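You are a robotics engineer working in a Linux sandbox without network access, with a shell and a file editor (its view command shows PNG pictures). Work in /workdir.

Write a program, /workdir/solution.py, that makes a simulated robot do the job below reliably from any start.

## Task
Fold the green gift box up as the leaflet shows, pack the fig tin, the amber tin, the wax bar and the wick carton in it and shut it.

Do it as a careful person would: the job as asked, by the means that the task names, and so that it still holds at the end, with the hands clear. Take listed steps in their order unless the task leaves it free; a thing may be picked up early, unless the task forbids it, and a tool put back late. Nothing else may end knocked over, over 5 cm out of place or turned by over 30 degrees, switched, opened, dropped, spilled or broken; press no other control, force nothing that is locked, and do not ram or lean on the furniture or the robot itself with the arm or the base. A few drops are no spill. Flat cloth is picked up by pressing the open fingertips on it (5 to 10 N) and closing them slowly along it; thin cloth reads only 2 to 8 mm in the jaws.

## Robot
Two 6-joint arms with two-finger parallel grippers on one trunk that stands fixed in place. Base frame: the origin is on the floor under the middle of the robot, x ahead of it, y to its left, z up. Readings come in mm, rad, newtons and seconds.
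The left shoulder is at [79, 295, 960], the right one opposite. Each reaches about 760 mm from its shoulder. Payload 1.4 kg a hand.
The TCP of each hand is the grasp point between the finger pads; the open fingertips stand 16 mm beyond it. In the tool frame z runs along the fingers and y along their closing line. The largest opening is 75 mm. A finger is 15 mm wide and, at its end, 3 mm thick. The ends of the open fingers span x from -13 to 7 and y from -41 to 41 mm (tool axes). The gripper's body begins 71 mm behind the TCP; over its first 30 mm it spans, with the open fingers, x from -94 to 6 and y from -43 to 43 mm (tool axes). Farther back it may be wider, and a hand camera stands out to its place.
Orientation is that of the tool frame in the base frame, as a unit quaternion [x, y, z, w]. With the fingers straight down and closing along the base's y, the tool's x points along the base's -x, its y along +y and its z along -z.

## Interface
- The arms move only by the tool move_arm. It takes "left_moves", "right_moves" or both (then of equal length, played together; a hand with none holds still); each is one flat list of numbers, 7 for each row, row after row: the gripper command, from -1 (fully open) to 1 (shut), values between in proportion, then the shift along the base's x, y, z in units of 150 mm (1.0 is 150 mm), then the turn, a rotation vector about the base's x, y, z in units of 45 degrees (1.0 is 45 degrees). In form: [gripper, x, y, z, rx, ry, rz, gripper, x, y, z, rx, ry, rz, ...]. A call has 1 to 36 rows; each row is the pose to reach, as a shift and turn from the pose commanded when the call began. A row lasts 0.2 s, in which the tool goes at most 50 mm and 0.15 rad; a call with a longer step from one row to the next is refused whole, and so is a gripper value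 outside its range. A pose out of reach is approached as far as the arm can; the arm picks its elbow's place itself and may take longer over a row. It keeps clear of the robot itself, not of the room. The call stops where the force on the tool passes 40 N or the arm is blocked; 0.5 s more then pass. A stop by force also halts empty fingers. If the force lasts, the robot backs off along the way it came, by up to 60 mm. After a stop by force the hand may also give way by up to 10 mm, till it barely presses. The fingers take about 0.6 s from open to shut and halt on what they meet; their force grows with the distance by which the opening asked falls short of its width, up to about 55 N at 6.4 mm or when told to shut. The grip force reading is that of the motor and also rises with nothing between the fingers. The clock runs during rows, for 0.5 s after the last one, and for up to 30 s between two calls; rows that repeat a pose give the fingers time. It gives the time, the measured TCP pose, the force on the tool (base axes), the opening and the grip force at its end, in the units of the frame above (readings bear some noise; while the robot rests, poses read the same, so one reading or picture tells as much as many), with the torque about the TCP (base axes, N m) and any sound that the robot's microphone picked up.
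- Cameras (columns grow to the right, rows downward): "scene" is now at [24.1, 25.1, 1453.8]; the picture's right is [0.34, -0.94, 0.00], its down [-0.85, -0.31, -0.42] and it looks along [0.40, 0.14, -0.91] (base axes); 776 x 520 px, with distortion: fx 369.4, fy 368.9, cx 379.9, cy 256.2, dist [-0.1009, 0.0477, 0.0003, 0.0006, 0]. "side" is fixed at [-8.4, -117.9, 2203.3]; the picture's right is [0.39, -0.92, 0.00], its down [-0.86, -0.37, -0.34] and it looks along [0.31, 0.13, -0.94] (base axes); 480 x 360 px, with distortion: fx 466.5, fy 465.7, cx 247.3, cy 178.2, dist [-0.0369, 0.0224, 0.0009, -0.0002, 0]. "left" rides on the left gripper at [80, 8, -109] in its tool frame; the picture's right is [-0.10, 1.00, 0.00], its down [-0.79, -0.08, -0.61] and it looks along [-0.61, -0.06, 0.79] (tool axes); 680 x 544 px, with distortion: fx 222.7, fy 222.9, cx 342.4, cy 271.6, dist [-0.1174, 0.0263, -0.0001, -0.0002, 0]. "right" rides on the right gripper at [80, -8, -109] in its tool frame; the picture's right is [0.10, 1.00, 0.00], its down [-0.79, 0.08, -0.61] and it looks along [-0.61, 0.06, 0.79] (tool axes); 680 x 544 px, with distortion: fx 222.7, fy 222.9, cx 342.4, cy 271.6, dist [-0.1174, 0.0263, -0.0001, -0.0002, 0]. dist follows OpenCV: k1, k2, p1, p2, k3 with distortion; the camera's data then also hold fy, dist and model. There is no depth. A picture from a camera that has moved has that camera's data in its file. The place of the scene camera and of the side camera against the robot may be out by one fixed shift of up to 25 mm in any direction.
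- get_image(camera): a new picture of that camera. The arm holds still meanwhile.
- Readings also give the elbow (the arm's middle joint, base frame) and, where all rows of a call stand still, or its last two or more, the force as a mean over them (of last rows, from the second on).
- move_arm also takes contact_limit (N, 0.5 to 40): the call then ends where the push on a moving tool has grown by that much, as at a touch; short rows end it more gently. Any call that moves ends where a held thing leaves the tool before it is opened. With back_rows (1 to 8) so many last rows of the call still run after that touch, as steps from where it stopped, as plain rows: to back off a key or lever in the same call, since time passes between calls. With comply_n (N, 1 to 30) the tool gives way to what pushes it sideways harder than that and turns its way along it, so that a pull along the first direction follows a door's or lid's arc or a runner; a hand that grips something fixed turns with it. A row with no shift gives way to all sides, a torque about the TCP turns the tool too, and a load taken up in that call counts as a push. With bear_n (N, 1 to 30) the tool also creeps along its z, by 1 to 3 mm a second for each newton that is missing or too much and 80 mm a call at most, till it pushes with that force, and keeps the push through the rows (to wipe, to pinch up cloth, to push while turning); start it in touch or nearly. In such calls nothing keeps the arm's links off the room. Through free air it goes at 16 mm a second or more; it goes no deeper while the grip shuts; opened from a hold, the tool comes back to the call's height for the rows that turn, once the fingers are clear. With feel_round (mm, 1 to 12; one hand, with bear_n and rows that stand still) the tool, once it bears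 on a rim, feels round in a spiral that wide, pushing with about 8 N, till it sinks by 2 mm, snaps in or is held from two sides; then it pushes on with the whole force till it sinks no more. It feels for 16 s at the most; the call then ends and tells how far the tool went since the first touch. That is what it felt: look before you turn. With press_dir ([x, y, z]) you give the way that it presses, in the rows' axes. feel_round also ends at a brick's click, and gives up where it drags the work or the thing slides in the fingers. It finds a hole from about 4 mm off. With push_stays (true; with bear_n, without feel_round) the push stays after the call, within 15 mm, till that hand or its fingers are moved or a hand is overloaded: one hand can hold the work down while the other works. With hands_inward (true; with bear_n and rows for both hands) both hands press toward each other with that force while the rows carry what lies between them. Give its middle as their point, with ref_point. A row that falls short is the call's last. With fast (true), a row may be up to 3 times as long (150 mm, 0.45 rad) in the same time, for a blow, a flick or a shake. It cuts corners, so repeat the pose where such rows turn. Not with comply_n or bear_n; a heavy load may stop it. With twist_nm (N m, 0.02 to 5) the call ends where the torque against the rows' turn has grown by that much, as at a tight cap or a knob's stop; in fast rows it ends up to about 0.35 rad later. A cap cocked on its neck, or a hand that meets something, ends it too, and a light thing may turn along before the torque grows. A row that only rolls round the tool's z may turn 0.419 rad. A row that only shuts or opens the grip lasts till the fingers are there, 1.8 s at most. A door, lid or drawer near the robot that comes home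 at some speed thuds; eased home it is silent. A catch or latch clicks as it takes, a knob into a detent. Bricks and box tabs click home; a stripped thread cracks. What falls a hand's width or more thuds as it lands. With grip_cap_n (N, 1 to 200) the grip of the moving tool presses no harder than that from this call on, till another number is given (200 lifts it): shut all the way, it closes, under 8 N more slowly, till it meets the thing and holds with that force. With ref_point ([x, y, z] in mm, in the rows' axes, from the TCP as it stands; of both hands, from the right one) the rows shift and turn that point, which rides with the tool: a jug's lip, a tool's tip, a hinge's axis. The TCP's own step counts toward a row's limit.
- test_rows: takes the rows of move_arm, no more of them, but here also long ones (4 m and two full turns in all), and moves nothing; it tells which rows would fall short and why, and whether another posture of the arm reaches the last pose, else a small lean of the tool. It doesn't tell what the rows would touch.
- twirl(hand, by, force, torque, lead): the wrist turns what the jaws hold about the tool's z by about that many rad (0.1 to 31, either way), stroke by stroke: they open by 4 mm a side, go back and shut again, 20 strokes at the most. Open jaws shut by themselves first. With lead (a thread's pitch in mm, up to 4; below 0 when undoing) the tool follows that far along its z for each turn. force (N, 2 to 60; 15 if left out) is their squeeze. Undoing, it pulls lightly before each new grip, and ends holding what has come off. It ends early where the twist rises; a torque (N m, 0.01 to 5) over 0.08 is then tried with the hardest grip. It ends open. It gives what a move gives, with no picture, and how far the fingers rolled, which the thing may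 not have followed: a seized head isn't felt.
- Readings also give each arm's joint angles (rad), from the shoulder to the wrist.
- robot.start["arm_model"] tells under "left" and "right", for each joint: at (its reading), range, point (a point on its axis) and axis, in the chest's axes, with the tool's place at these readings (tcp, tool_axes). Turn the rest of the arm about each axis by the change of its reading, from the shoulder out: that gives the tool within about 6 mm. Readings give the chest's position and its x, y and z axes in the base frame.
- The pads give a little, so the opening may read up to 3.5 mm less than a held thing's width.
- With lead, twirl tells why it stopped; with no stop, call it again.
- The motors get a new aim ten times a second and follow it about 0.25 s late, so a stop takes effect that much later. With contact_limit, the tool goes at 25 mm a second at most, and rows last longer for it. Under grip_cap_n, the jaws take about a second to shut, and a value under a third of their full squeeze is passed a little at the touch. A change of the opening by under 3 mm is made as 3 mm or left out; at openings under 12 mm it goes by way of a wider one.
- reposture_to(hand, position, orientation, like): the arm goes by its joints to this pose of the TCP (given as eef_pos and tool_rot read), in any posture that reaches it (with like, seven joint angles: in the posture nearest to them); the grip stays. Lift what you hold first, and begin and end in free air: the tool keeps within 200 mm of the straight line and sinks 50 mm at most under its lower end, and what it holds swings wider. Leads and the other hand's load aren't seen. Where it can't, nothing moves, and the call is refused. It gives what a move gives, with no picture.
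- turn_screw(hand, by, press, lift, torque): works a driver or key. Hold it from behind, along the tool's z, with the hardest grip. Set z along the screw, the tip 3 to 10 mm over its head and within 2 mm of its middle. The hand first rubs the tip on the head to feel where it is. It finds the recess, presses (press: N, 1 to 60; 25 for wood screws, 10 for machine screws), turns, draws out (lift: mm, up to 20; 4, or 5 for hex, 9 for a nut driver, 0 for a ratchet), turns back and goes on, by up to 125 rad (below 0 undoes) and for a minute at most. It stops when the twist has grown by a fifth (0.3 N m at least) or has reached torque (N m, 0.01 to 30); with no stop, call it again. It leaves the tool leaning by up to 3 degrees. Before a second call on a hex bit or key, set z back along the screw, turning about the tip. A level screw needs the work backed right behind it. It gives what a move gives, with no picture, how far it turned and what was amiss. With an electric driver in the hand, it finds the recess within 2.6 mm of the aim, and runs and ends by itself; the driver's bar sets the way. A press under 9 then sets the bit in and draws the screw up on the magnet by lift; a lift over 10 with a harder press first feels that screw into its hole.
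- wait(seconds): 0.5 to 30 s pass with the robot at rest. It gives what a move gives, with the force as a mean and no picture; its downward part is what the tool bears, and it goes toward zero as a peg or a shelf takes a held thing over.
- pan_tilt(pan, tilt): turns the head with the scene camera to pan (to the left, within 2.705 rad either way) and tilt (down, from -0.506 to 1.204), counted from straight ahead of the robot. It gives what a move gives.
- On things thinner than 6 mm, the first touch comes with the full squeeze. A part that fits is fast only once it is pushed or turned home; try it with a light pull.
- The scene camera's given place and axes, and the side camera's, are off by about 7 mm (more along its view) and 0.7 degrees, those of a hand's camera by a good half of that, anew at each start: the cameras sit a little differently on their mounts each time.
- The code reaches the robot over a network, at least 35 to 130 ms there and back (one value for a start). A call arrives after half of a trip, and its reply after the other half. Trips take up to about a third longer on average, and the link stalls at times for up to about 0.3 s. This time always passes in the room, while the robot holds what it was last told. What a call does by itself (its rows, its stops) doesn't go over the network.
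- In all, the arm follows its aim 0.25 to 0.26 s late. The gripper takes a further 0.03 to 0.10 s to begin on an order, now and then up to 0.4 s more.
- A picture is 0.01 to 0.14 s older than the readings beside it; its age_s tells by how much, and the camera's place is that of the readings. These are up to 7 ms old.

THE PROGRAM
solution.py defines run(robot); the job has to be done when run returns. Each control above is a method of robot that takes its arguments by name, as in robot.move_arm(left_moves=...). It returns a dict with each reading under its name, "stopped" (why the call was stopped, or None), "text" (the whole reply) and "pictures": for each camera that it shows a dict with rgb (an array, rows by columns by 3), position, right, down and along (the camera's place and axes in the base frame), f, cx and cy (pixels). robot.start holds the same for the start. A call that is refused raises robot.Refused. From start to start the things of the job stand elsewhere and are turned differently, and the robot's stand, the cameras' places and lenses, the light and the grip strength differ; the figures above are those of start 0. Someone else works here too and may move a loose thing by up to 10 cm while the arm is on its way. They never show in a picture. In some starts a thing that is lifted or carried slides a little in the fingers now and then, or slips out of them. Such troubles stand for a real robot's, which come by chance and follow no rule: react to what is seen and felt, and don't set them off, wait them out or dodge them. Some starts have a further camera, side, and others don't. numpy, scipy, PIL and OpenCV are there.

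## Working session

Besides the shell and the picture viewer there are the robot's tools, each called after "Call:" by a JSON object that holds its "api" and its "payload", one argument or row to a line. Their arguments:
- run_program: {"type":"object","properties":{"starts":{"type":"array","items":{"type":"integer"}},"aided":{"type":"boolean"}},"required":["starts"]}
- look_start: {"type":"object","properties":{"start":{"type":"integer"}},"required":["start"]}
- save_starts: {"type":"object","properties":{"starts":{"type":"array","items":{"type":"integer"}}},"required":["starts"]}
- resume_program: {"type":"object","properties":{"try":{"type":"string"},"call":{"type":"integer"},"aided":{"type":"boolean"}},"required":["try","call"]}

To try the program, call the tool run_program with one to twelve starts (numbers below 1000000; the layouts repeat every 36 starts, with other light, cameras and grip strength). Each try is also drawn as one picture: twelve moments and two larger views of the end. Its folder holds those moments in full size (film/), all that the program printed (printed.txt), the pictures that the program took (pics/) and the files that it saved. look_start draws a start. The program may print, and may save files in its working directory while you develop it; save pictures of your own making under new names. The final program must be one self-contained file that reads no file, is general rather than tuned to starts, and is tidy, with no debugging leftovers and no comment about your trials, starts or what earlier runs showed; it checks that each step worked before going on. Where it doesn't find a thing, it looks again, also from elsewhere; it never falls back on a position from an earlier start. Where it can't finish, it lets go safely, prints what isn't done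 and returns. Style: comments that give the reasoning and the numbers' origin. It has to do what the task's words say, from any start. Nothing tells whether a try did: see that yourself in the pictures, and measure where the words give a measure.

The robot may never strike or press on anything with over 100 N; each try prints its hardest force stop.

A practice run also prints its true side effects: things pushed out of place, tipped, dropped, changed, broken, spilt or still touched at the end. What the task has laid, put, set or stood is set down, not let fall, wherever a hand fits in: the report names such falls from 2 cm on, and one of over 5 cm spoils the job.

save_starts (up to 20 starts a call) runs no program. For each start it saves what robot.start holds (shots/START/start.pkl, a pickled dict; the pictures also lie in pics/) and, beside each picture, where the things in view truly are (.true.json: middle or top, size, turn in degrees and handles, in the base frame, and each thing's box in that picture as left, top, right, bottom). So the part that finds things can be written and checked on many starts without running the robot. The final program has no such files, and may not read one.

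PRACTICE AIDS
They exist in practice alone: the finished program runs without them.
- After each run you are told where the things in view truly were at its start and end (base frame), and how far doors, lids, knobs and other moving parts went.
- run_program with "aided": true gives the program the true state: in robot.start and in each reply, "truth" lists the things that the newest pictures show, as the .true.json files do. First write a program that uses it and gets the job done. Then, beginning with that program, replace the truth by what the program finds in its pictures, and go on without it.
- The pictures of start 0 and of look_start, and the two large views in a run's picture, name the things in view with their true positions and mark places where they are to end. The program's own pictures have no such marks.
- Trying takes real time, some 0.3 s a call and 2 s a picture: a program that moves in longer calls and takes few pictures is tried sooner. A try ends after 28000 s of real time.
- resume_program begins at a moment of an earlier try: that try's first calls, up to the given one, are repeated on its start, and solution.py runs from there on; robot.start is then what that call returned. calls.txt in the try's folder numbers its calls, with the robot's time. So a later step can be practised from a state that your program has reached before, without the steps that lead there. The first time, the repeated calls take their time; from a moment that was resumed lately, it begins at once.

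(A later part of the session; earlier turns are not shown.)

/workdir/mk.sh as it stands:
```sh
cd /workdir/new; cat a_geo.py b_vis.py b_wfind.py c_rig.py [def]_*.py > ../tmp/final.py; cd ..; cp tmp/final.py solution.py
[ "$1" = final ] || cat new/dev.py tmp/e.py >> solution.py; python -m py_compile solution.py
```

View /workdir/tmp/v.png

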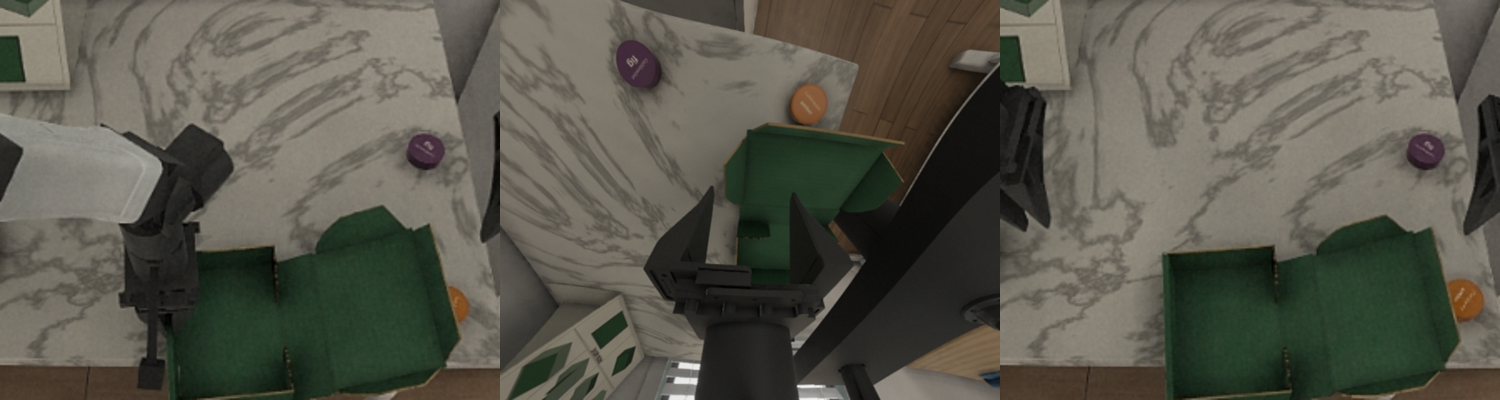

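```bash
cd /workdir && cp -r new old6 && sh mk.sh && cat tmp/e.py
```

```text
def run(robot): devrun(robot)
```

Call:
{"api": "run_program", "payload": {
  "starts": [370,372,373,374,375,376,377,378,379,380,381,382],
  "aided": true
}}

```text
start 370: the program ran to its end; ended at 836 s after 470 calls; force stops 0; side effects: none; picture: runs/128_start370/film.png
truly, at the start (base frame, mm): green gift box middle [457.0, 58.0, 741.0], turned -80.0 degrees; fig tin middle [488.0, -224.0, 749.0], turned 65.0 degrees; green gift box inside top [459.0, 58.0, 742.0], turned -80.0 degrees; amber tin middle [647.0, -113.0, 749.0], turned 134.0 degrees; wax bar middle [417.0, 336.0, 749.0], turned -176.0 degrees; wick carton middle [320.0, 345.0, 749.0], turned -124.0 degrees; green gift box left side middle [437.0, 166.0, 741.0], turned to -0.0 degrees (shut 90.0, open 0.0); green gift box left front ear middle [347.0, 149.0, 741.0], turned to -0.0 degrees (shut 90.0, open 0.0); green gift box left back ear middle [525.0, 182.0, 741.0], turned to 0.0 degrees (shut 90.0, open 0.0); kettle switch middle [558.0, -687.0, 838.0], turned to 0.0 degrees (shut 0.0, open 14.0); green gift box front wall middle [369.0, 41.0, 741.0], turned to -0.0 degrees (shut 90.0, open 0.0); green gift box wall top middle [342.0, 36.0, 741.0], turned to -0.0 degrees (shut 90.0, open 0.0); green gift box left lid wing middle [615.0, 189.0, 741.0], turned to 0.0 degrees (shut 90.0, open 0.0); green gift box inner wall middle [316.0, 31.0, 741.0], turned to -0.0 degrees (shut 90.0, open 0.0); kettle lid middle [655.0, -635.0, 1015.0], turned to -0.0 degrees (shut 0.0, open 82.0); green gift box back wall middle [546.0, 74.0, 741.0], turned to -0.0 degrees (shut 90.0, open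 0.0)
truly, at the end (base frame, mm): green gift box middle [332.0, 107.0, 741.0], turned -174.0 degrees; fig tin middle [289.0, 126.0, 752.0], turned 163.0 degrees; green gift box inside top [332.0, 106.0, 742.0], turned -174.0 degrees; amber tin middle [293.0, 74.0, 752.0], turned -116.0 degrees; wax bar middle [380.0, 113.0, 751.0], turned 97.0 degrees; wick carton middle [337.0, 108.0, 751.0], turned 96.0 degrees; green gift box wall top middle [326.0, 170.0, 790.0], turned to 85.7 degrees (shut 90.0, open 0.0); green gift box left front ear middle [383.0, 176.0, 766.0], turned to 89.6 degrees (shut 90.0, open 0.0); green gift box front wall middle [325.0, 173.0, 766.0], turned to 89.4 degrees (shut 90.0, open 0.0); green gift box inner wall middle [326.0, 167.0, 766.0], turned to 93.5 degrees (shut 90.0, open 0.0); green gift box lid flap middle [326.0, 163.0, 767.0], turned to 86.1 degrees (shut 90.0, open 0.0); green gift box lid middle [333.0, 101.0, 788.0], turned to 93.7 degrees (shut 90.0, open 0.0); green gift box right front ear middle [269.0, 164.0, 765.0], turned to 89.6 degrees (shut 90.0, open 0.0); green gift box left lid wing middle [413.0, 112.0, 770.0], turned to 95.3 degrees (shut 90.0, open 0.0); green gift box left side middle [418.0, 116.0, 766.0], turned to 89.5 degrees (shut 90.0, open 0.0); green gift box right lid wing middle [252.0, 96.0, 770.0], turned to 94.9 degrees (shut 90.0, open 0.0)
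truly, parts that move: green gift box left side turns from 90 (shut) to 0 (open) degrees: -0 at the start, -0 to 155.4 on the way, 89.5 at the end; green gift box left front ear turns from 90 (shut) to 0 (open) degrees: -0 at the start, -54.3 to 172 on the way, 89.6 at the end; green gift box left back ear turns from 90 (shut) to 0 (open) degrees: 0 at the start, -54.3 to 170.6 on the way, 90.1 at the end; kettle switch turns from 0 (shut) to 14 (open) degrees: 0 at the start, 0 to 0 on the way, 0 at the end; green gift box front wall turns from 90 (shut) to 0 (open) degrees: -0 at the start, -0 to 90.6 on the way, 89.4 at the end; green gift box wall top turns from 90 (shut) to 0 (open) degrees: -0 at the start, -0 to 99.1 on the way, 85.7 at the end; green gift box left lid wing turns from 90 (shut) to 0 (open) degrees: 0 at the start, 0 to 172 on the way, 95.3 at the end; green gift box inner wall turns from 90 (shut) to 0 (open) degrees: -0 at the start, -0 to 108.7 on the way, 93.5 at the end
pack the fig tin: the fig tin is not where it was

start 372: the program ran to its end; ended at 722 s after 395 calls; force stops 0; side effects: none; picture: runs/128_start372/film.png
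truly, at the start (base frame, mm): green gift box middle [306.0, 8.0, 741.0], turned -80.0 degrees; fig tin middle [417.0, -335.0, 749.0], turned 17.0 degrees; green gift box inside top [307.0, 8.0, 742.0], turned -80.0 degrees; amber tin middle [316.0, -292.0, 749.0], turned 132.0 degrees; wax bar middle [323.0, 257.0, 749.0], turned 58.0 degrees; wick carton middle [495.0, 285.0, 749.0], turned 50.0 degrees; green gift box left side middle [286.0, 117.0, 741.0], turned to 0.0 degrees (shut 90.0, open 0.0); green gift box left back ear middle [374.0, 132.0, 741.0], turned to 0.0 degrees (shut 90.0, open 0.0); green gift box back wall middle [394.0, 24.0, 741.0], turned to -0.0 degrees (shut 90.0, open 0.0); green gift box left front ear middle [196.0, 100.0, 741.0], turned to -0.0 degrees (shut 90.0, open 0.0); green gift box front wall middle [217.0, -8.0, 741.0], turned to -0.0 degrees (shut 90.0, open 0.0); green gift box left lid wing middle [463.0, 138.0, 741.0], turned to 0.0 degrees (shut 90.0, open 0.0); green gift box wall top middle [190.0, -13.0, 741.0], turned to -0.0 degrees (shut 90.0, open 0.0); green gift box lid middle [478.0, 39.0, 741.0], turned to -0.0 degrees (shut 90.0, open 0.0); green gift box right front ear middle [235.0, -117.0, 741.0], turned to -0.0 degrees (shut 90.0, open 0.0); green gift box inner wall middle [164.0, -18.0, 741.0], turned to -0.0 degrees (shut 90.0, open 0.0)
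truly, at the end (base frame, mm): green gift box middle [376.0, 19.0, 741.0], turned -177.0 degrees; fig tin middle [334.0, 44.0, 752.0], turned 93.0 degrees; green gift box inside top [376.0, 18.0, 742.0], turned -177.0 degrees; amber tin middle [337.0, -13.0, 752.0], turned 163.0 degrees; wax bar middle [425.0, 21.0, 751.0], turned -87.0 degrees; wick carton middle [381.0, 20.0, 751.0], turned -87.0 degrees; green gift box wall top middle [372.0, 82.0, 790.0], turned to 87.6 degrees (shut 90.0, open 0.0); green gift box front wall middle [372.0, 85.0, 766.0], turned to 89.4 degrees (shut 90.0, open 0.0); green gift box inner wall middle [373.0, 79.0, 766.0], turned to 91.6 degrees (shut 90.0, open 0.0); green gift box lid flap middle [373.0, 75.0, 765.0], turned to 85.5 degrees (shut 90.0, open 0.0); green gift box right front ear middle [316.0, 79.0, 765.0], turned to 89.6 degrees (shut 90.0, open 0.0); green gift box left front ear middle [430.0, 85.0, 766.0], turned to 89.6 degrees (shut 90.0, open 0.0); green gift box back wall middle [379.0, -48.0, 766.0], turned to 87.6 degrees (shut 90.0, open 0.0); green gift box right back ear middle [320.0, -47.0, 765.0], turned to 89.8 degrees (shut 90.0, open 0.0); green gift box left back ear middle [439.0, -40.0, 765.0], turned to 90.2 degrees (shut 90.0, open 0.0); green gift box lid middle [376.0, 13.0, 788.0], turned to 94.3 degrees (shut 90.0, open 0.0)
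truly, parts that move: green gift box left side turns from 90 (shut) to 0 (open) degrees: 0 at the start, 0 to 160.6 on the way, 89.1 at the end; green gift box left back ear turns from 90 (shut) to 0 (open) degrees: 0 at the start, -74.2 to 171.8 on the way, 90.2 at the end; green gift box back wall turns from 90 (shut) to 0 (open) degrees: -0 at the start, -0.1 to 90.6 on the way, 87.6 at the end; green gift box left front ear turns from 90 (shut) to 0 (open) degrees: -0 at the start, -74.2 to 171.9 on the way, 89.6 at the end; green gift box front wall turns from 90 (shut) to 0 (open) degrees: -0 at the start, -0 to 90.6 on the way, 89.4 at the end; green gift box left lid wing turns from 90 (shut) to 0 (open) degrees: 0 at the start, 0 to 172 on the way, 94.6 at the end; green gift box wall top turns from 90 (shut) to 0 (open) degrees: -0 at the start, -0 to 99.8 on the way, 87.6 at the end; green gift box lid turns from 90 (shut) to 0 (open) degrees: -0 at the start, -0.1 to 94.3 on the way, 94.3 at the end

start 373: the program ran to its end; ended at 756 s after 408 calls; force stops 0; side effects: none; picture: runs/128_start373/film.png
truly, at the start (base frame, mm): green gift box middle [398.0, -27.0, 741.0], turned -88.0 degrees; fig tin middle [269.0, -210.0, 749.0], turned -6.0 degrees; green gift box inside top [400.0, -27.0, 742.0], turned -88.0 degrees; amber tin middle [400.0, -235.0, 749.0], turned 120.0 degrees; wax bar middle [327.0, 194.0, 749.0], turned -88.0 degrees; wick carton middle [246.0, 240.0, 749.0], turned -96.0 degrees; green gift box right front ear middle [311.0, -141.0, 741.0], turned to -0.0 degrees (shut 90.0, open 0.0); green gift box right side middle [403.0, -138.0, 741.0], turned to -0.0 degrees (shut 90.0, open 0.0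); green gift box right back ear middle [492.0, -134.0, 741.0], turned to 0.0 degrees (shut 90.0, open 0.0); green gift box left front ear middle [302.0, 80.0, 741.0], turned to -0.0 degrees (shut 90.0, open 0.0); green gift box front wall middle [308.0, -31.0, 741.0], turned to -0.0 degrees (shut 90.0, open 0.0); green gift box wall top middle [281.0, -32.0, 741.0], turned to -0.0 degrees (shut 90.0, open 0.0); green gift box inner wall middle [254.0, -33.0, 741.0], turned to -0.0 degrees (shut 90.0, open 0.0); green gift box left side middle [394.0, 83.0, 741.0], turned to -0.0 degrees (shut 90.0, open 0.0); green gift box back wall middle [488.0, -24.0, 741.0], turned to -0.0 degrees (shut 90.0, open 0.0); green gift box right lid wing middle [581.0, -121.0, 741.0], turned to 0.0 degrees (shut 90.0, open 0.0)
truly, at the end (base frame, mm): green gift box middle [373.0, 20.0, 741.0], turned -179.0 degrees; fig tin middle [332.0, 45.0, 752.0], turned 11.0 degrees; green gift box inside top [373.0, 19.0, 742.0], turned -179.0 degrees; amber tin middle [332.0, -11.0, 752.0], turned 166.0 degrees; wax bar middle [420.0, 19.0, 751.0], turned -89.0 degrees; wick carton middle [377.0, 20.0, 751.0], turned 90.0 degrees; green gift box wall top middle [372.0, 83.0, 790.0], turned to 90.1 degrees (shut 90.0, open 0.0); green gift box front wall middle [372.0, 86.0, 766.0], turned to 89.4 degrees (shut 90.0, open 0.0); green gift box inner wall middle [372.0, 80.0, 766.0], turned to 89.1 degrees (shut 90.0, open 0.0); green gift box lid flap middle [372.0, 76.0, 765.0], turned to 85.5 degrees (shut 90.0, open 0.0); green gift box left front ear middle [429.0, 84.0, 766.0], turned to 89.6 degrees (shut 90.0, open 0.0); green gift box right front ear middle [315.0, 82.0, 766.0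], turned to 89.6 degrees (shut 90.0, open 0.0); green gift box back wall middle [374.0, -47.0, 766.0], turned to 87.7 degrees (shut 90.0, open 0.0); green gift box right back ear middle [314.0, -43.0, 766.0], turned to 90.8 degrees (shut 90.0, open 0.0); green gift box left back ear middle [434.0, -42.0, 765.0], turned to 90.7 degrees (shut 90.0, open 0.0); green gift box lid middle [373.0, 14.0, 788.0], turned to 94.3 degrees (shut 90.0, open 0.0)
truly, parts that move: green gift box right front ear turns from 90 (shut) to 0 (open) degrees: -0 at the start, -67.8 to 170.5 on the way, 89.6 at the end; green gift box right side turns from 90 (shut) to 0 (open) degrees: -0 at the start, -0 to 159.3 on the way, 89.6 at the end; green gift box right back ear turns from 90 (shut) to 0 (open) degrees: 0 at the start, -67.8 to 172 on the way, 90.8 at the end; green gift box left front ear turns from 90 (shut) to 0 (open) degrees: -0 at the start, -70.1 to 172 on the way, 89.6 at the end; green gift box front wall turns from 90 (shut) to 0 (open) degrees: -0 at the start, -0 to 90.6 on the way, 89.4 at the end; green gift box wall top turns from 90 (shut) to 0 (open) degrees: -0 at the start, -0 to 99.4 on the way, 90.1 at the end; green gift box inner wall turns from 90 (shut) to 0 (open) degrees: -0 at the start, -0 to 97.5 on the way, 89.1 at the end; green gift box left side turns from 90 (shut) to 0 (open) degrees: -0 at the start, -0 to 160.1 on the way, 89.6 at the end

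start 374: the program ran to its end; ended at 864 s after 458 calls; force stops 0; side effects: none; picture: runs/128_start374/film.png
truly, at the start (base frame, mm): green gift box middle [351.0, -99.0, 741.0], turned -70.0 degrees; fig tin middle [404.0, -367.0, 749.0], turned -159.0 degrees; green gift box inside top [352.0, -99.0, 742.0], turned -70.0 degrees; amber tin middle [526.0, -246.0, 749.0], turned 140.0 degrees; wax bar middle [364.0, 99.0, 749.0], turned -137.0 degrees; wick carton middle [289.0, 230.0, 749.0], turned 80.0 degrees; green gift box left side middle [312.0, 5.0, 741.0], turned to -0.0 degrees (shut 90.0, open 0.0); green gift box left front ear middle [226.0, -27.0, 741.0], turned to -0.0 degrees (shut 90.0, open 0.0); green gift box left back ear middle [396.0, 35.0, 741.0], turned to 0.0 degrees (shut 90.0, open 0.0); green gift box front wall middle [266.0, -130.0, 741.0], turned to -0.0 degrees (shut 90.0, open 0.0); green gift box wall top middle [241.0, -140.0, 741.0], turned to -0.0 degrees (shut 90.0, open 0.0); green gift box right front ear middle [303.0, -234.0, 741.0], turned to -0.0 degrees (shut 90.0, open 0.0); green gift box inner wall middle [216.0, -149.0, 741.0], turned to -0.0 degrees (shut 90.0, open 0.0); green gift box back wall middle [435.0, -68.0, 741.0], turned to -0.0 degrees (shut 90.0, open 0.0); green gift box right side middle [389.0, -203.0, 741.0], turned to -0.0 degrees (shut 90.0, open 0.0); green gift box left lid wing middle [483.0, 57.0, 741.0], turned to 0.0 degrees (shut 90.0, open 0.0)
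truly, at the end (base frame, mm): green gift box middle [340.0, 25.0, 741.0], turned -178.0 degrees; fig tin middle [298.0, 49.0, 752.0], turned -174.0 degrees; green gift box inside top [340.0, 23.0, 742.0], turned -178.0 degrees; amber tin middle [301.0, -6.0, 752.0], turned -154.0 degrees; wax bar middle [389.0, 25.0, 751.0], turned 91.0 degrees; wick carton middle [345.0, 25.0, 751.0], turned 92.0 degrees; green gift box wall top middle [338.0, 88.0, 790.0], turned to 88.5 degrees (shut 90.0, open 0.0); green gift box front wall middle [337.0, 91.0, 766.0], turned to 89.4 degrees (shut 90.0, open 0.0); green gift box inner wall middle [338.0, 85.0, 766.0], turned to 90.6 degrees (shut 90.0, open 0.0); green gift box left front ear middle [394.0, 90.0, 765.0], turned to 89.6 degrees (shut 90.0, open 0.0); green gift box lid flap middle [338.0, 81.0, 766.0], turned to 85.8 degrees (shut 90.0, open 0.0); green gift box right front ear middle [281.0, 86.0, 765.0], turned to 89.6 degrees (shut 90.0, open 0.0); green gift box back wall middle [342.0, -42.0, 766.0], turned to 87.6 degrees (shut 90.0, open 0.0); green gift box left back ear middle [401.0, -36.0, 765.0], turned to 89.5 degrees (shut 90.0, open 0.0); green gift box right back ear middle [283.0, -40.0, 765.0], turned to 89.5 degrees (shut 90.0, open 0.0); green gift box lid middle [340.0, 19.0, 788.0], turned to 94.0 degrees (shut 90.0, open 0.0)
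truly, parts that move: green gift box left side turns from 90 (shut) to 0 (open) degrees: -0 at the start, -0 to 161 on the way, 90.1 at the end; green gift box left front ear turns from 90 (shut) to 0 (open) degrees: -0 at the start, -75.8 to 172 on the way, 89.6 at the end; green gift box left back ear turns from 90 (shut) to 0 (open) degrees: 0 at the start, -75.7 to 171.3 on the way, 89.5 at the end; green gift box front wall turns from 90 (shut) to 0 (open) degrees: -0 at the start, -0 to 90.5 on the way, 89.4 at the end; green gift box wall top turns from 90 (shut) to 0 (open) degrees: -0 at the start, -0 to 100.1 on the way, 88.5 at the end; green gift box right front ear turns from 90 (shut) to 0 (open) degrees: -0 at the start, -32.8 to 167.2 on the way, 89.6 at the end; green gift box inner wall turns from 90 (shut) to 0 (open) degrees: -0 at the start, -0 to 108.3 on the way, 90.6 at the end; green gift box back wall turns from 90 (shut) to 0 (open) degrees: -0 at the start, -0.3 to 90.5 on the way, 87.6 at the end
fold the right side: the right side lies too flat for a finger to get under it

start 375: the program ran to its end; ended at 770 s after 422 calls; force stops 0; side effects: none; picture: runs/128_start375/film.png
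truly, at the start (base frame, mm): green gift box middle [342.0, 50.0, 741.0], turned -88.0 degrees; fig tin middle [387.0, -170.0, 749.0], turned 158.0 degrees; green gift box inside top [343.0, 50.0, 742.0], turned -88.0 degrees; amber tin middle [469.0, -124.0, 749.0], turned -175.0 degrees; wax bar middle [257.0, 253.0, 749.0], turned -176.0 degrees; wick carton middle [392.0, 313.0, 749.0], turned 117.0 degrees; green gift box left side middle [338.0, 161.0, 741.0], turned to 0.0 degrees (shut 90.0, open 0.0); green gift box left front ear middle [247.0, 158.0, 741.0], turned to -0.0 degrees (shut 90.0, open 0.0); green gift box left back ear middle [428.0, 163.0, 741.0], turned to 0.0 degrees (shut 90.0, open 0.0); green gift box front wall middle [252.0, 47.0, 741.0], turned to -0.0 degrees (shut 90.0, open 0.0); green gift box left lid wing middle [517.0, 156.0, 741.0], turned to 0.0 degrees (shut 90.0, open 0.0); green gift box wall top middle [225.0, 46.0, 741.0], turned to -0.0 degrees (shut 90.0, open 0.0); green gift box back wall middle [432.0, 53.0, 741.0], turned to -0.0 degrees (shut 90.0, open 0.0); green gift box inner wall middle [198.0, 46.0, 741.0], turned to -0.0 degrees (shut 90.0, open 0.0); green gift box lid middle [517.0, 56.0, 741.0], turned to -0.0 degrees (shut 90.0, open 0.0); green gift box right side middle [346.0, -60.0, 741.0], turned to 0.0 degrees (shut 90.0, open 0.0)
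truly, at the end (base frame, mm): green gift box middle [338.0, 57.0, 741.0], turned -179.0 degrees; fig tin middle [295.0, 84.0, 752.0], turned -154.0 degrees; green gift box inside top [338.0, 55.0, 742.0], turned -179.0 degrees; amber tin middle [297.0, 27.0, 752.0], turned -158.0 degrees; wax bar middle [385.0, 61.0, 751.0], turned -89.0 degrees; wick carton middle [343.0, 57.0, 751.0], turned 91.0 degrees; green gift box wall top middle [336.0, 120.0, 790.0], turned to 88.4 degrees (shut 90.0, open 0.0); green gift box left front ear middle [393.0, 121.0, 765.0], turned to 89.6 degrees (shut 90.0, open 0.0); green gift box front wall middle [336.0, 122.0, 766.0], turned to 89.4 degrees (shut 90.0, open 0.0); green gift box inner wall middle [336.0, 116.0, 766.0], turned to 90.7 degrees (shut 90.0, open 0.0); green gift box lid flap middle [337.0, 112.0, 768.0], turned to 86.5 degrees (shut 90.0, open 0.0); green gift box right front ear middle [280.0, 118.0, 765.0], turned to 89.6 degrees (shut 90.0, open 0.0); green gift box lid middle [338.0, 50.0, 789.0], turned to 93.3 degrees (shut 90.0, open 0.0); green gift box left lid wing middle [418.0, 55.0, 771.0], turned to 94.8 degrees (shut 90.0, open 0.0); green gift box left side middle [424.0, 58.0, 766.0], turned to 90.2 degrees (shut 90.0, open 0.0); green gift box right lid wing middle [257.0, 52.0, 771.0], turned to 94.6 degrees (shut 90.0, open 0.0)
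truly, parts that move: green gift box left side turns from 90 (shut) to 0 (open) degrees: 0 at the start, 0 to 160 on the way, 90.2 at the end; green gift box left front ear turns from 90 (shut) to 0 (open) degrees: -0 at the start, -72.6 to 172 on the way, 89.6 at the end; green gift box left back ear turns from 90 (shut) to 0 (open) degrees: 0 at the start, -72.5 to 170.7 on the way, 90 at the end; green gift box front wall turns from 90 (shut) to 0 (open) degrees: -0 at the start, -0 to 90.6 on the way, 89.4 at the end; green gift box left lid wing turns from 90 (shut) to 0 (open) degrees: 0 at the start, 0 to 172 on the way, 94.8 at the end; green gift box wall top turns from 90 (shut) to 0 (open) degrees: -0 at the start, -0 to 101 on the way, 88.4 at the end; green gift box back wall turns from 90 (shut) to 0 (open) degrees: -0 at the start, -0.1 to 90.6 on the way, 87.6 at the end; green gift box inner wall turns from 90 (shut) to 0 (open) degrees: -0 at the start, -0 to 107.6 on the way, 90.7 at the end

start 376: the program ran to its end; ended at 870 s after 483 calls; force stops 0; side effects: none; picture: runs/128_start376/film.png
truly, at the start (base frame, mm): green gift box middle [298.0, 3.0, 741.0], turned -74.0 degrees; fig tin middle [248.0, -263.0, 749.0], turned -138.0 degrees; green gift box inside top [299.0, 4.0, 742.0], turned -74.0 degrees; amber tin middle [372.0, -179.0, 749.0], turned 29.0 degrees; wax bar middle [213.0, 371.0, 749.0], turned -175.0 degrees; wick carton middle [202.0, 237.0, 749.0], turned 28.0 degrees; green gift box right side middle [328.0, -103.0, 741.0], turned to -0.0 degrees (shut 90.0, open 0.0); green gift box right front ear middle [240.0, -128.0, 741.0], turned to -0.0 degrees (shut 90.0, open 0.0);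 green gift box right back ear middle [414.0, -78.0, 741.0], turned to 0.0 degrees (shut 90.0, open 0.0); green gift box front wall middle [211.0, -22.0, 741.0], turned to -0.0 degrees (shut 90.0, open 0.0); green gift box back wall middle [384.0, 28.0, 741.0], turned to -0.0 degrees (shut 90.0, open 0.0); green gift box left side middle [267.0, 110.0, 741.0], turned to 0.0 degrees (shut 90.0, open 0.0); green gift box left back ear middle [353.0, 134.0, 741.0], turned to 0.0 degrees (shut 90.0, open 0.0); green gift box wall top middle [185.0, -29.0, 741.0], turned to -0.0 degrees (shut 90.0, open 0.0); green gift box inner wall middle [159.0, -37.0, 741.0], turned to -0.0 degrees (shut 90.0, open 0.0); green gift box right lid wing middle [497.0, -43.0, 741.0], turned to 0.0 degrees (shut 90.0, open 0.0)
truly, at the end (base frame, mm): green gift box middle [337.0, 50.0, 741.0], turned -177.0 degrees; fig tin middle [294.0, 75.0, 752.0], turned -126.0 degrees; green gift box inside top [337.0, 48.0, 742.0], turned -177.0 degrees; amber tin middle [298.0, 17.0, 752.0], turned 114.0 degrees; wax bar middle [383.0, 51.0, 751.0], turned 93.0 degrees; wick carton middle [340.0, 54.0, 751.0], turned 93.0 degrees; green gift box wall top middle [334.0, 113.0, 790.0], turned to 87.9 degrees (shut 90.0, open 0.0); green gift box front wall middle [334.0, 115.0, 766.0], turned to 89.4 degrees (shut 90.0, open 0.0); green gift box left front ear middle [391.0, 115.0, 765.0], turned to 89.6 degrees (shut 90.0, open 0.0); green gift box inner wall middle [334.0, 109.0, 766.0], turned to 91.3 degrees (shut 90.0, open 0.0); green gift box lid flap middle [334.0, 105.0, 765.0], turned to 85.1 degrees (shut 90.0, open 0.0); green gift box right front ear middle [277.0, 110.0, 765.0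], turned to 89.6 degrees (shut 90.0, open 0.0); green gift box lid middle [337.0, 43.0, 787.0], turned to 94.6 degrees (shut 90.0, open 0.0); green gift box left side middle [423.0, 54.0, 766.0], turned to 90.2 degrees (shut 90.0, open 0.0); green gift box left lid wing middle [418.0, 50.0, 769.0], turned to 94.3 degrees (shut 90.0, open 0.0); green gift box back wall middle [340.0, -17.0, 766.0], turned to 87.6 degrees (shut 90.0, open 0.0)
truly, parts that move: green gift box right side turns from 90 (shut) to 0 (open) degrees: -0 at the start, -0 to 158.9 on the way, 91 at the end; green gift box right front ear turns from 90 (shut) to 0 (open) degrees: -0 at the start, -66.4 to 168.6 on the way, 89.6 at the end; green gift box right back ear turns from 90 (shut) to 0 (open) degrees: 0 at the start, -66.3 to 169.6 on the way, 89.5 at the end; green gift box front wall turns from 90 (shut) to 0 (open) degrees: -0 at the start, -0 to 90.5 on the way, 89.4 at the end; green gift box back wall turns from 90 (shut) to 0 (open) degrees: -0 at the start, -0.5 to 90.5 on the way, 87.6 at the end; green gift box left side turns from 90 (shut) to 0 (open) degrees: 0 at the start, 0 to 161.3 on the way, 90.2 at the end; green gift box left back ear turns from 90 (shut) to 0 (open) degrees: 0 at the start, -76.6 to 170 on the way, 89.5 at the end; green gift box wall top turns from 90 (shut) to 0 (open) degrees: -0 at the start, -0 to 99.6 on the way, 87.9 at the end
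pack the wick carton: the wick carton is not where it was
pack the wick carton: the wick carton is not where it was

start 377: the program ran to its end; ended at 748 s after 420 calls; force stops 0; side effects: none; picture: runs/128_start377/film.png
truly, at the start (base frame, mm): green gift box middle [415.0, 56.0, 741.0], turned -112.0 degrees; fig tin middle [305.0, -122.0, 749.0], turned -154.0 degrees; green gift box inside top [416.0, 55.0, 742.0], turned -112.0 degrees; amber tin middle [384.0, -151.0, 749.0], turned 15.0 degrees; wax bar middle [336.0, 365.0, 749.0], turned 157.0 degrees; wick carton middle [479.0, 294.0, 749.0], turned -37.0 degrees; green gift box right front ear middle [288.0, -12.0, 741.0], turned to -0.0 degrees (shut 90.0, open 0.0); slat twenty-eight of the second blind middle [112.0, 705.0, 1035.0], turned to 0.0 degrees (shut -45.0, open 35.0); slat twenty-nine of the second blind middle [112.0, 705.0, 989.0], turned to 0.0 degrees (shut -45.0, open 35.0); slat twenty-seven of the second blind middle [112.0, 705.0, 1080.0], turned to 0.0 degrees (shut -45.0, open 35.0); slat thirty of the second blind middle [112.0, 705.0, 944.0], turned to 0.0 degrees (shut -45.0, open 35.0); green gift box right side middle [373.0, -47.0, 741.0], turned to -0.0 degrees (shut 90.0, open 0.0); slat twenty-six of the second blind middle [112.0, 705.0, 1125.0], turned to 0.0 degrees (shut -45.0, open 35.0); slat thirty-one of the second blind middle [112.0, 705.0, 899.0], turned to 0.0 degrees (shut -45.0, open 35.0); green gift box front wall middle [332.0, 90.0, 741.0], turned to -0.0 degrees (shut 90.0, open 0.0); green gift box wall top middle [307.0, 100.0, 741.0], turned to -0.0 degrees (shut 90.0, open 0.0)
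truly, at the end (base frame, mm): green gift box middle [323.0, 45.0, 741.0], turned -170.0 degrees; fig tin middle [279.0, 63.0, 752.0], turned 148.0 degrees; green gift box inside top [323.0, 43.0, 742.0], turned -170.0 degrees; amber tin middle [288.0, 5.0, 752.0], turned 29.0 degrees; wax bar middle [369.0, 54.0, 751.0], turned 100.0 degrees; wick carton middle [328.0, 49.0, 751.0], turned -79.0 degrees; green gift box wall top middle [312.0, 107.0, 790.0], turned to 86.7 degrees (shut 90.0, open 0.0); green gift box left front ear middle [368.0, 117.0, 766.0], turned to 89.6 degrees (shut 90.0, open 0.0); green gift box front wall middle [311.0, 109.0, 766.0], turned to 89.4 degrees (shut 90.0, open 0.0); green gift box inner wall middle [312.0, 103.0, 766.0], turned to 92.4 degrees (shut 90.0, open 0.0); green gift box lid flap middle [313.0, 99.0, 766.0], turned to 85.6 degrees (shut 90.0, open 0.0); green gift box right front ear middle [256.0, 96.0, 765.0], turned to 89.6 degrees (shut 90.0, open 0.0); green gift box left side middle [408.0, 60.0, 766.0], turned to 89.6 degrees (shut 90.0, open 0.0); green gift box left lid wing middle [403.0, 55.0, 769.0], turned to 94.3 degrees (shut 90.0, open 0.0); green gift box lid middle [324.0, 38.0, 788.0], turned to 94.2 degrees (shut 90.0, open 0.0); green gift box back wall middle [335.0, -21.0, 766.0], turned to 87.6 degrees (shut 90.0, open 0.0)
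truly, parts that move: green gift box right front ear turns from 90 (shut) to 0 (open) degrees: -0 at the start, -62.8 to 172 on the way, 89.6 at the end; slat twenty-eight of the second blind turns from -45 (shut) to 35 (open) degrees: 0 at the start, 0 to 0 on the way, 0 at the end; slat twenty-nine of the second blind turns from -45 (shut) to 35 (open) degrees: 0 at the start, 0 to 0 on the way, 0 at the end; slat twenty-seven of the second blind turns from -45 (shut) to 35 (open) degrees: 0 at the start, 0 to 0 on the way, 0 at the end; slat thirty of the second blind turns from -45 (shut) to 35 (open) degrees: 0 at the start, 0 to 0 on the way, 0 at the end; green gift box right side turns from 90 (shut) to 0 (open) degrees: -0 at the start, -0 to 157.8 on the way, 90.5 at the end; slat twenty-six of the second blind turns from -45 (shut) to 35 (open) degrees: 0 at the start, 0 to 0 on the way, 0 at the end; slat thirty-one of the second blind turns from -45 (shut) to 35 (open) degrees: 0 at the start, 0 to 0 on the way, 0 at the end
pack the fig tin: the fig tin is not between the fingers

start 378: the program ran to its end; ended at 799 s after 435 calls; force stops 0; side effects: none; picture: runs/128_start378/film.png
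truly, at the start (base frame, mm): green gift box middle [386.0, 77.0, 741.0], turned -92.0 degrees; fig tin middle [326.0, -159.0, 749.0], turned 58.0 degrees; green gift box inside top [387.0, 77.0, 742.0], turned -92.0 degrees; amber tin middle [435.0, -139.0, 749.0], turned 95.0 degrees; wax bar middle [374.0, 298.0, 749.0], turned -134.0 degrees; wick carton middle [276.0, 238.0, 749.0], turned -136.0 degrees; green gift box left side middle [390.0, 187.0, 741.0], turned to 0.0 degrees (shut 90.0, open 0.0); green gift box left front ear middle [298.0, 191.0, 741.0], turned to -0.0 degrees (shut 90.0, open 0.0); green gift box left back ear middle [479.0, 184.0, 741.0], turned to 0.0 degrees (shut 90.0, open 0.0); green gift box front wall middle [296.0, 80.0, 741.0], turned to -0.0 degrees (shut 90.0, open 0.0); green gift box wall top middle [268.0, 81.0, 741.0], turned to -0.0 degrees (shut 90.0, open 0.0); green gift box right front ear middle [289.0, -30.0, 741.0], turned to -0.0 degrees (shut 90.0, open 0.0); green gift box back wall middle [475.0, 73.0, 741.0], turned to -0.0 degrees (shut 90.0, open 0.0); green gift box inner wall middle [242.0, 83.0, 741.0], turned to -0.0 degrees (shut 90.0, open 0.0); green gift box right side middle [381.0, -34.0, 741.0], turned to 0.0 degrees (shut 90.0, open 0.0); green gift box left lid wing middle [568.0, 170.0, 741.0], turned to 0.0 degrees (shut 90.0, open 0.0)
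truly, at the end (base frame, mm): green gift box middle [361.0, 47.0, 741.0], turned -176.0 degrees; fig tin middle [319.0, 69.0, 752.0], turned 34.0 degrees; green gift box inside top [361.0, 45.0, 742.0], turned -176.0 degrees; amber tin middle [323.0, 14.0, 752.0], turned 161.0 degrees; wax bar middle [409.0, 49.0, 751.0], turned 94.0 degrees; wick carton middle [366.0, 48.0, 751.0], turned 94.0 degrees; green gift box wall top middle [357.0, 110.0, 790.0], turned to 88.0 degrees (shut 90.0, open 0.0); green gift box front wall middle [357.0, 113.0, 766.0], turned to 89.4 degrees (shut 90.0, open 0.0); green gift box inner wall middle [357.0, 106.0, 766.0], turned to 91.2 degrees (shut 90.0, open 0.0); green gift box left front ear middle [414.0, 113.0, 766.0], turned to 89.6 degrees (shut 90.0, open 0.0); green gift box lid flap middle [358.0, 103.0, 766.0], turned to 85.7 degrees (shut 90.0, open 0.0); green gift box right front ear middle [301.0, 106.0, 765.0], turned to 89.6 degrees (shut 90.0, open 0.0); green gift box lid middle [362.0, 41.0, 788.0], turned to 94.1 degrees (shut 90.0, open 0.0); green gift box left lid wing middle [442.0, 48.0, 770.0], turned to 95.1 degrees (shut 90.0, open 0.0); green gift box left side middle [448.0, 53.0, 766.0], turned to 89.6 degrees (shut 90.0, open 0.0); green gift box back wall middle [366.0, -20.0, 766.0], turned to 87.6 degrees (shut 90.0, open 0.0)
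truly, parts that move: green gift box left side turns from 90 (shut) to 0 (open) degrees: 0 at the start, 0 to 159.1 on the way, 89.6 at the end; green gift box left front ear turns from 90 (shut) to 0 (open) degrees: -0 at the start, -67.1 to 172 on the way, 89.6 at the end; green gift box left back ear turns from 90 (shut) to 0 (open) degrees: 0 at the start, -67 to 172 on the way, 90.4 at the end; green gift box front wall turns from 90 (shut) to 0 (open) degrees: -0 at the start, -0 to 90.5 on the way, 89.4 at the end; green gift box wall top turns from 90 (shut) to 0 (open) degrees: -0 at the start, -0 to 100.3 on the way, 88 at the end; green gift box right front ear turns from 90 (shut) to 0 (open) degrees: -0 at the start, -31 to 167.6 on the way, 89.6 at the end; green gift box back wall turns from 90 (shut) to 0 (open) degrees: -0 at the start, -0.4 to 90.6 on the way, 87.6 at the end; green gift box inner wall turns from 90 (shut) to 0 (open) degrees: -0 at the start, -0 to 109.3 on the way, 91.2 at the end

start 379: the program ran to its end; ended at 881 s after 483 calls; force stops 0; side effects: none; picture: runs/128_start379/film.png
truly, at the start (base frame, mm): green gift box middle [364.0, 39.0, 741.0], turned -107.0 degrees; fig tin middle [302.0, -190.0, 749.0], turned 120.0 degrees; green gift box inside top [365.0, 38.0, 742.0], turned -107.0 degrees; amber tin middle [475.0, -192.0, 749.0], turned -87.0 degrees; wax bar middle [311.0, 248.0, 749.0], turned -49.0 degrees; wick carton middle [507.0, 198.0, 749.0], turned -57.0 degrees; green gift box left front ear middle [308.0, 171.0, 741.0], turned to -0.0 degrees (shut 90.0, open 0.0); green gift box front wall middle [277.0, 65.0, 741.0], turned to -0.0 degrees (shut 90.0, open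 0.0); green gift box left side middle [396.0, 144.0, 741.0], turned to 0.0 degrees (shut 90.0, open 0.0); green gift box wall top middle [251.0, 72.0, 741.0], turned to -0.0 degrees (shut 90.0, open 0.0); green gift box right side middle [332.0, -67.0, 741.0], turned to 0.0 degrees (shut 90.0, open 0.0); green gift box inner wall middle [226.0, 80.0, 741.0], turned to -0.0 degrees (shut 90.0, open 0.0); green gift box right front ear middle [244.0, -41.0, 741.0], turned to -0.0 degrees (shut 90.0, open 0.0); green gift box right back ear middle [417.0, -93.0, 741.0], turned to 0.0 degrees (shut 90.0, open 0.0); green gift box left back ear middle [481.0, 118.0, 741.0], turned to 0.0 degrees (shut 90.0, open 0.0); green gift box back wall middle [450.0, 13.0, 741.0], turned to -0.0 degrees (shut 90.0, open 0.0)
truly, at the end (base frame, mm): green gift box middle [373.0, 16.0, 741.0], turned 180.0 degrees; fig tin middle [332.0, 39.0, 752.0], turned 148.0 degrees; green gift box inside top [373.0, 14.0, 742.0], turned 180.0 degrees; amber tin middle [332.0, -15.0, 752.0], turned -121.0 degrees; wax bar middle [422.0, 15.0, 751.0], turned -91.0 degrees; wick carton middle [378.0, 13.0, 751.0], turned 91.0 degrees; green gift box wall top middle [374.0, 79.0, 790.0], turned to 88.6 degrees (shut 90.0, open 0.0); green gift box front wall middle [374.0, 82.0, 766.0], turned to 89.4 degrees (shut 90.0, open 0.0); green gift box inner wall middle [374.0, 75.0, 766.0], turned to 90.6 degrees (shut 90.0, open 0.0); green gift box lid flap middle [374.0, 72.0, 767.0], turned to 86.1 degrees (shut 90.0, open 0.0); green gift box left front ear middle [431.0, 79.0, 766.0], turned to 89.6 degrees (shut 90.0, open 0.0); green gift box right front ear middle [317.0, 79.0, 765.0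], turned to 89.6 degrees (shut 90.0, open 0.0); green gift box back wall middle [373.0, -51.0, 766.0], turned to 87.6 degrees (shut 90.0, open 0.0); green gift box right back ear middle [314.0, -47.0, 765.0], turned to 90.2 degrees (shut 90.0, open 0.0); green gift box left back ear middle [433.0, -47.0, 766.0], turned to 89.9 degrees (shut 90.0, open 0.0); green gift box lid middle [373.0, 10.0, 788.0], turned to 93.7 degrees (shut 90.0, open 0.0)
truly, parts that move: green gift box left front ear turns from 90 (shut) to 0 (open) degrees: -0 at the start, -34.7 to 172 on the way, 89.6 at the end; green gift box front wall turns from 90 (shut) to 0 (open) degrees: -0 at the start, -0.1 to 90.6 on the way, 89.4 at the end; green gift box left side turns from 90 (shut) to 0 (open) degrees: 0 at the start, 0 to 150 on the way, 89.2 at the end; green gift box wall top turns from 90 (shut) to 0 (open) degrees: -0 at the start, -0 to 99.2 on the way, 88.6 at the end; green gift box right side turns from 90 (shut) to 0 (open) degrees: 0 at the start, 0 to 161.1 on the way, 91.1 at the end; green gift box inner wall turns from 90 (shut) to 0 (open) degrees: -0 at the start, -0 to 109.2 on the way, 90.6 at the end; green gift box right front ear turns from 90 (shut) to 0 (open) degrees: -0 at the start, -76.1 to 168.8 on the way, 89.6 at the end; green gift box right back ear turns from 90 (shut) to 0 (open) degrees: 0 at the start, -76.1 to 169.9 on the way, 90.2 at the end
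put the amber tin aside: the amber tin is not where it was
put the amber tin aside: the amber tin is not where it was

start 380: the program ran to its end; ended at 749 s after 397 calls; force stops 0; side effects: none; picture: runs/128_start380/film.png
truly, at the start (base frame, mm): green gift box middle [323.0, 45.0, 741.0], turned -106.0 degrees; fig tin middle [428.0, -287.0, 749.0], turned 23.0 degrees; green gift box inside top [325.0, 45.0, 742.0], turned -106.0 degrees; amber tin middle [287.0, -215.0, 749.0], turned -62.0 degrees; wax bar middle [255.0, 285.0, 749.0], turned 102.0 degrees; wick carton middle [428.0, 251.0, 749.0], turned 115.0 degrees; green gift box left side middle [353.0, 152.0, 741.0], turned to -0.0 degrees (shut 90.0, open 0.0); green gift box left front ear middle [265.0, 176.0, 741.0], turned to -0.0 degrees (shut 90.0, open 0.0); green gift box right back ear middle [380.0, -85.0, 741.0], turned to 0.0 degrees (shut 90.0, open 0.0); green gift box left back ear middle [439.0, 127.0, 741.0], turned to 0.0 degrees (shut 90.0, open 0.0); green gift box right side middle [293.0, -62.0, 741.0], turned to 0.0 degrees (shut 90.0, open 0.0); green gift box right lid wing middle [468.0, -100.0, 741.0], turned to 0.0 degrees (shut 90.0, open 0.0); green gift box front wall middle [237.0, 69.0, 741.0], turned to -0.0 degrees (shut 90.0, open 0.0); green gift box wall top middle [211.0, 77.0, 741.0], turned to -0.0 degrees (shut 90.0, open 0.0); green gift box back wall middle [410.0, 21.0, 741.0], turned to -0.0 degrees (shut 90.0, open 0.0); green gift box inner wall middle [185.0, 84.0, 741.0], turned to -0.0 degrees (shut 90.0, open 0.0)
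truly, at the end (base frame, mm): green gift box middle [373.0, 25.0, 741.0], turned -177.0 degrees; fig tin middle [330.0, 50.0, 752.0], turned 114.0 degrees; green gift box inside top [373.0, 24.0, 742.0], turned -177.0 degrees; amber tin middle [332.0, -7.0, 752.0], turned 114.0 degrees; wax bar middle [421.0, 29.0, 751.0], turned 94.0 degrees; wick carton middle [378.0, 24.0, 751.0], turned 93.0 degrees; green gift box wall top middle [369.0, 88.0, 790.0], turned to 87.7 degrees (shut 90.0, open 0.0); green gift box front wall middle [369.0, 91.0, 766.0], turned to 89.4 degrees (shut 90.0, open 0.0); green gift box inner wall middle [369.0, 85.0, 766.0], turned to 91.5 degrees (shut 90.0, open 0.0); green gift box lid flap middle [370.0, 81.0, 766.0], turned to 85.6 degrees (shut 90.0, open 0.0); green gift box right front ear middle [312.0, 85.0, 766.0], turned to 89.6 degrees (shut 90.0, open 0.0); green gift box left front ear middle [426.0, 91.0, 766.0], turned to 89.6 degrees (shut 90.0, open 0.0); green gift box back wall middle [376.0, -41.0, 766.0], turned to 87.6 degrees (shut 90.0, open 0.0); green gift box right back ear middle [316.0, -41.0, 766.0], turned to 89.6 degrees (shut 90.0, open 0.0); green gift box left back ear middle [436.0, -34.0, 766.0], turned to 89.6 degrees (shut 90.0, open 0.0); green gift box lid middle [373.0, 19.0, 788.0], turned to 94.2 degrees (shut 90.0, open 0.0)
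truly, parts that move: green gift box left side turns from 90 (shut) to 0 (open) degrees: -0 at the start, -0 to 160.3 on the way, 89.5 at the end; green gift box left front ear turns from 90 (shut) to 0 (open) degrees: -0 at the start, -72.9 to 172 on the way, 89.6 at the end; green gift box right back ear turns from 90 (shut) to 0 (open) degrees: 0 at the start, -55.8 to 170.2 on the way, 89.6 at the end; green gift box left back ear turns from 90 (shut) to 0 (open) degrees: 0 at the start, -72.9 to 171.2 on the way, 89.6 at the end; green gift box right side turns from 90 (shut) to 0 (open) degrees: 0 at the start, 0 to 155.7 on the way, 89.6 at the end; green gift box right lid wing turns from 90 (shut) to 0 (open) degrees: 0 at the start, 0 to 172 on the way, 95 at the end; green gift box front wall turns from 90 (shut) to 0 (open) degrees: -0 at the start, -0 to 90.6 on the way, 89.4 at the end; green gift box wall top turns from 90 (shut) to 0 (open) degrees: -0 at the start, -0 to 100.7 on the way, 87.7 at the end

start 381: the program ran to its end; ended at 789 s after 428 calls; force stops 0; side effects: none; picture: runs/128_start381/film.png
truly, at the start (base frame, mm): green gift box middle [395.0, 61.0, 741.0], turned -103.0 degrees; fig tin middle [237.0, -218.0, 749.0], turned 19.0 degrees; green gift box inside top [397.0, 60.0, 743.0], turned -103.0 degrees; amber tin middle [344.0, -295.0, 749.0], turned 112.0 degrees; wax bar middle [299.0, 271.0, 749.0], turned 77.0 degrees; wick carton middle [402.0, 316.0, 749.0], turned -119.0 degrees; green gift box left front ear middle [331.0, 189.0, 741.0], turned to -0.0 degrees (shut 90.0, open 0.0); green gift box left side middle [420.0, 168.0, 741.0], turned to -0.0 degrees (shut 90.0,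 open 0.0); green gift box front wall middle [307.0, 81.0, 741.0], turned to -0.0 degrees (shut 90.0, open 0.0); green gift box wall top middle [281.0, 87.0, 741.0], turned to 0.0 degrees (shut 90.0, open 0.0); green gift box inner wall middle [255.0, 93.0, 741.0], turned to 0.0 degrees (shut 90.0, open 0.0); green gift box right front ear middle [281.0, -26.0, 741.0], turned to 0.0 degrees (shut 90.0, open 0.0); green gift box right side middle [370.0, -47.0, 741.0], turned to -0.0 degrees (shut 90.0, open 0.0); green gift box left back ear middle [507.0, 148.0, 741.0], turned to 0.0 degrees (shut 90.0, open 0.0); green gift box back wall middle [483.0, 40.0, 741.0], turned to 0.0 degrees (shut 90.0, open 0.0); green gift box right back ear middle [457.0, -67.0, 741.0], turned to 0.0 degrees (shut 90.0, open 0.0)
truly, at the end (base frame, mm): green gift box middle [307.0, 44.0, 741.0], turned -171.0 degrees; fig tin middle [264.0, 61.0, 752.0], turned 37.0 degrees; green gift box inside top [308.0, 42.0, 742.0], turned -171.0 degrees; amber tin middle [271.0, 6.0, 752.0], turned -150.0 degrees; wax bar middle [355.0, 51.0, 751.0], turned -81.0 degrees; wick carton middle [313.0, 44.0, 751.0], turned 99.0 degrees; green gift box wall top middle [298.0, 106.0, 790.0], turned to 85.6 degrees (shut 90.0, open 0.0); green gift box left front ear middle [355.0, 115.0, 766.0], turned to 89.6 degrees (shut 90.0, open 0.0); green gift box front wall middle [298.0, 109.0, 766.0], turned to 89.4 degrees (shut 90.0, open 0.0); green gift box inner wall middle [298.0, 103.0, 766.0], turned to 93.5 degrees (shut 90.0, open 0.0); green gift box lid flap middle [299.0, 99.0, 768.0], turned to 86.4 degrees (shut 90.0, open 0.0); green gift box right front ear middle [242.0, 98.0,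 765.0], turned to 89.6 degrees (shut 90.0, open 0.0); green gift box left side middle [393.0, 57.0, 766.0], turned to 89.5 degrees (shut 90.0, open 0.0); green gift box left lid wing middle [388.0, 52.0, 770.0], turned to 95.3 degrees (shut 90.0, open 0.0); green gift box lid middle [308.0, 38.0, 789.0], turned to 93.4 degrees (shut 90.0, open 0.0); green gift box back wall middle [317.0, -22.0, 766.0], turned to 87.6 degrees (shut 90.0, open 0.0)
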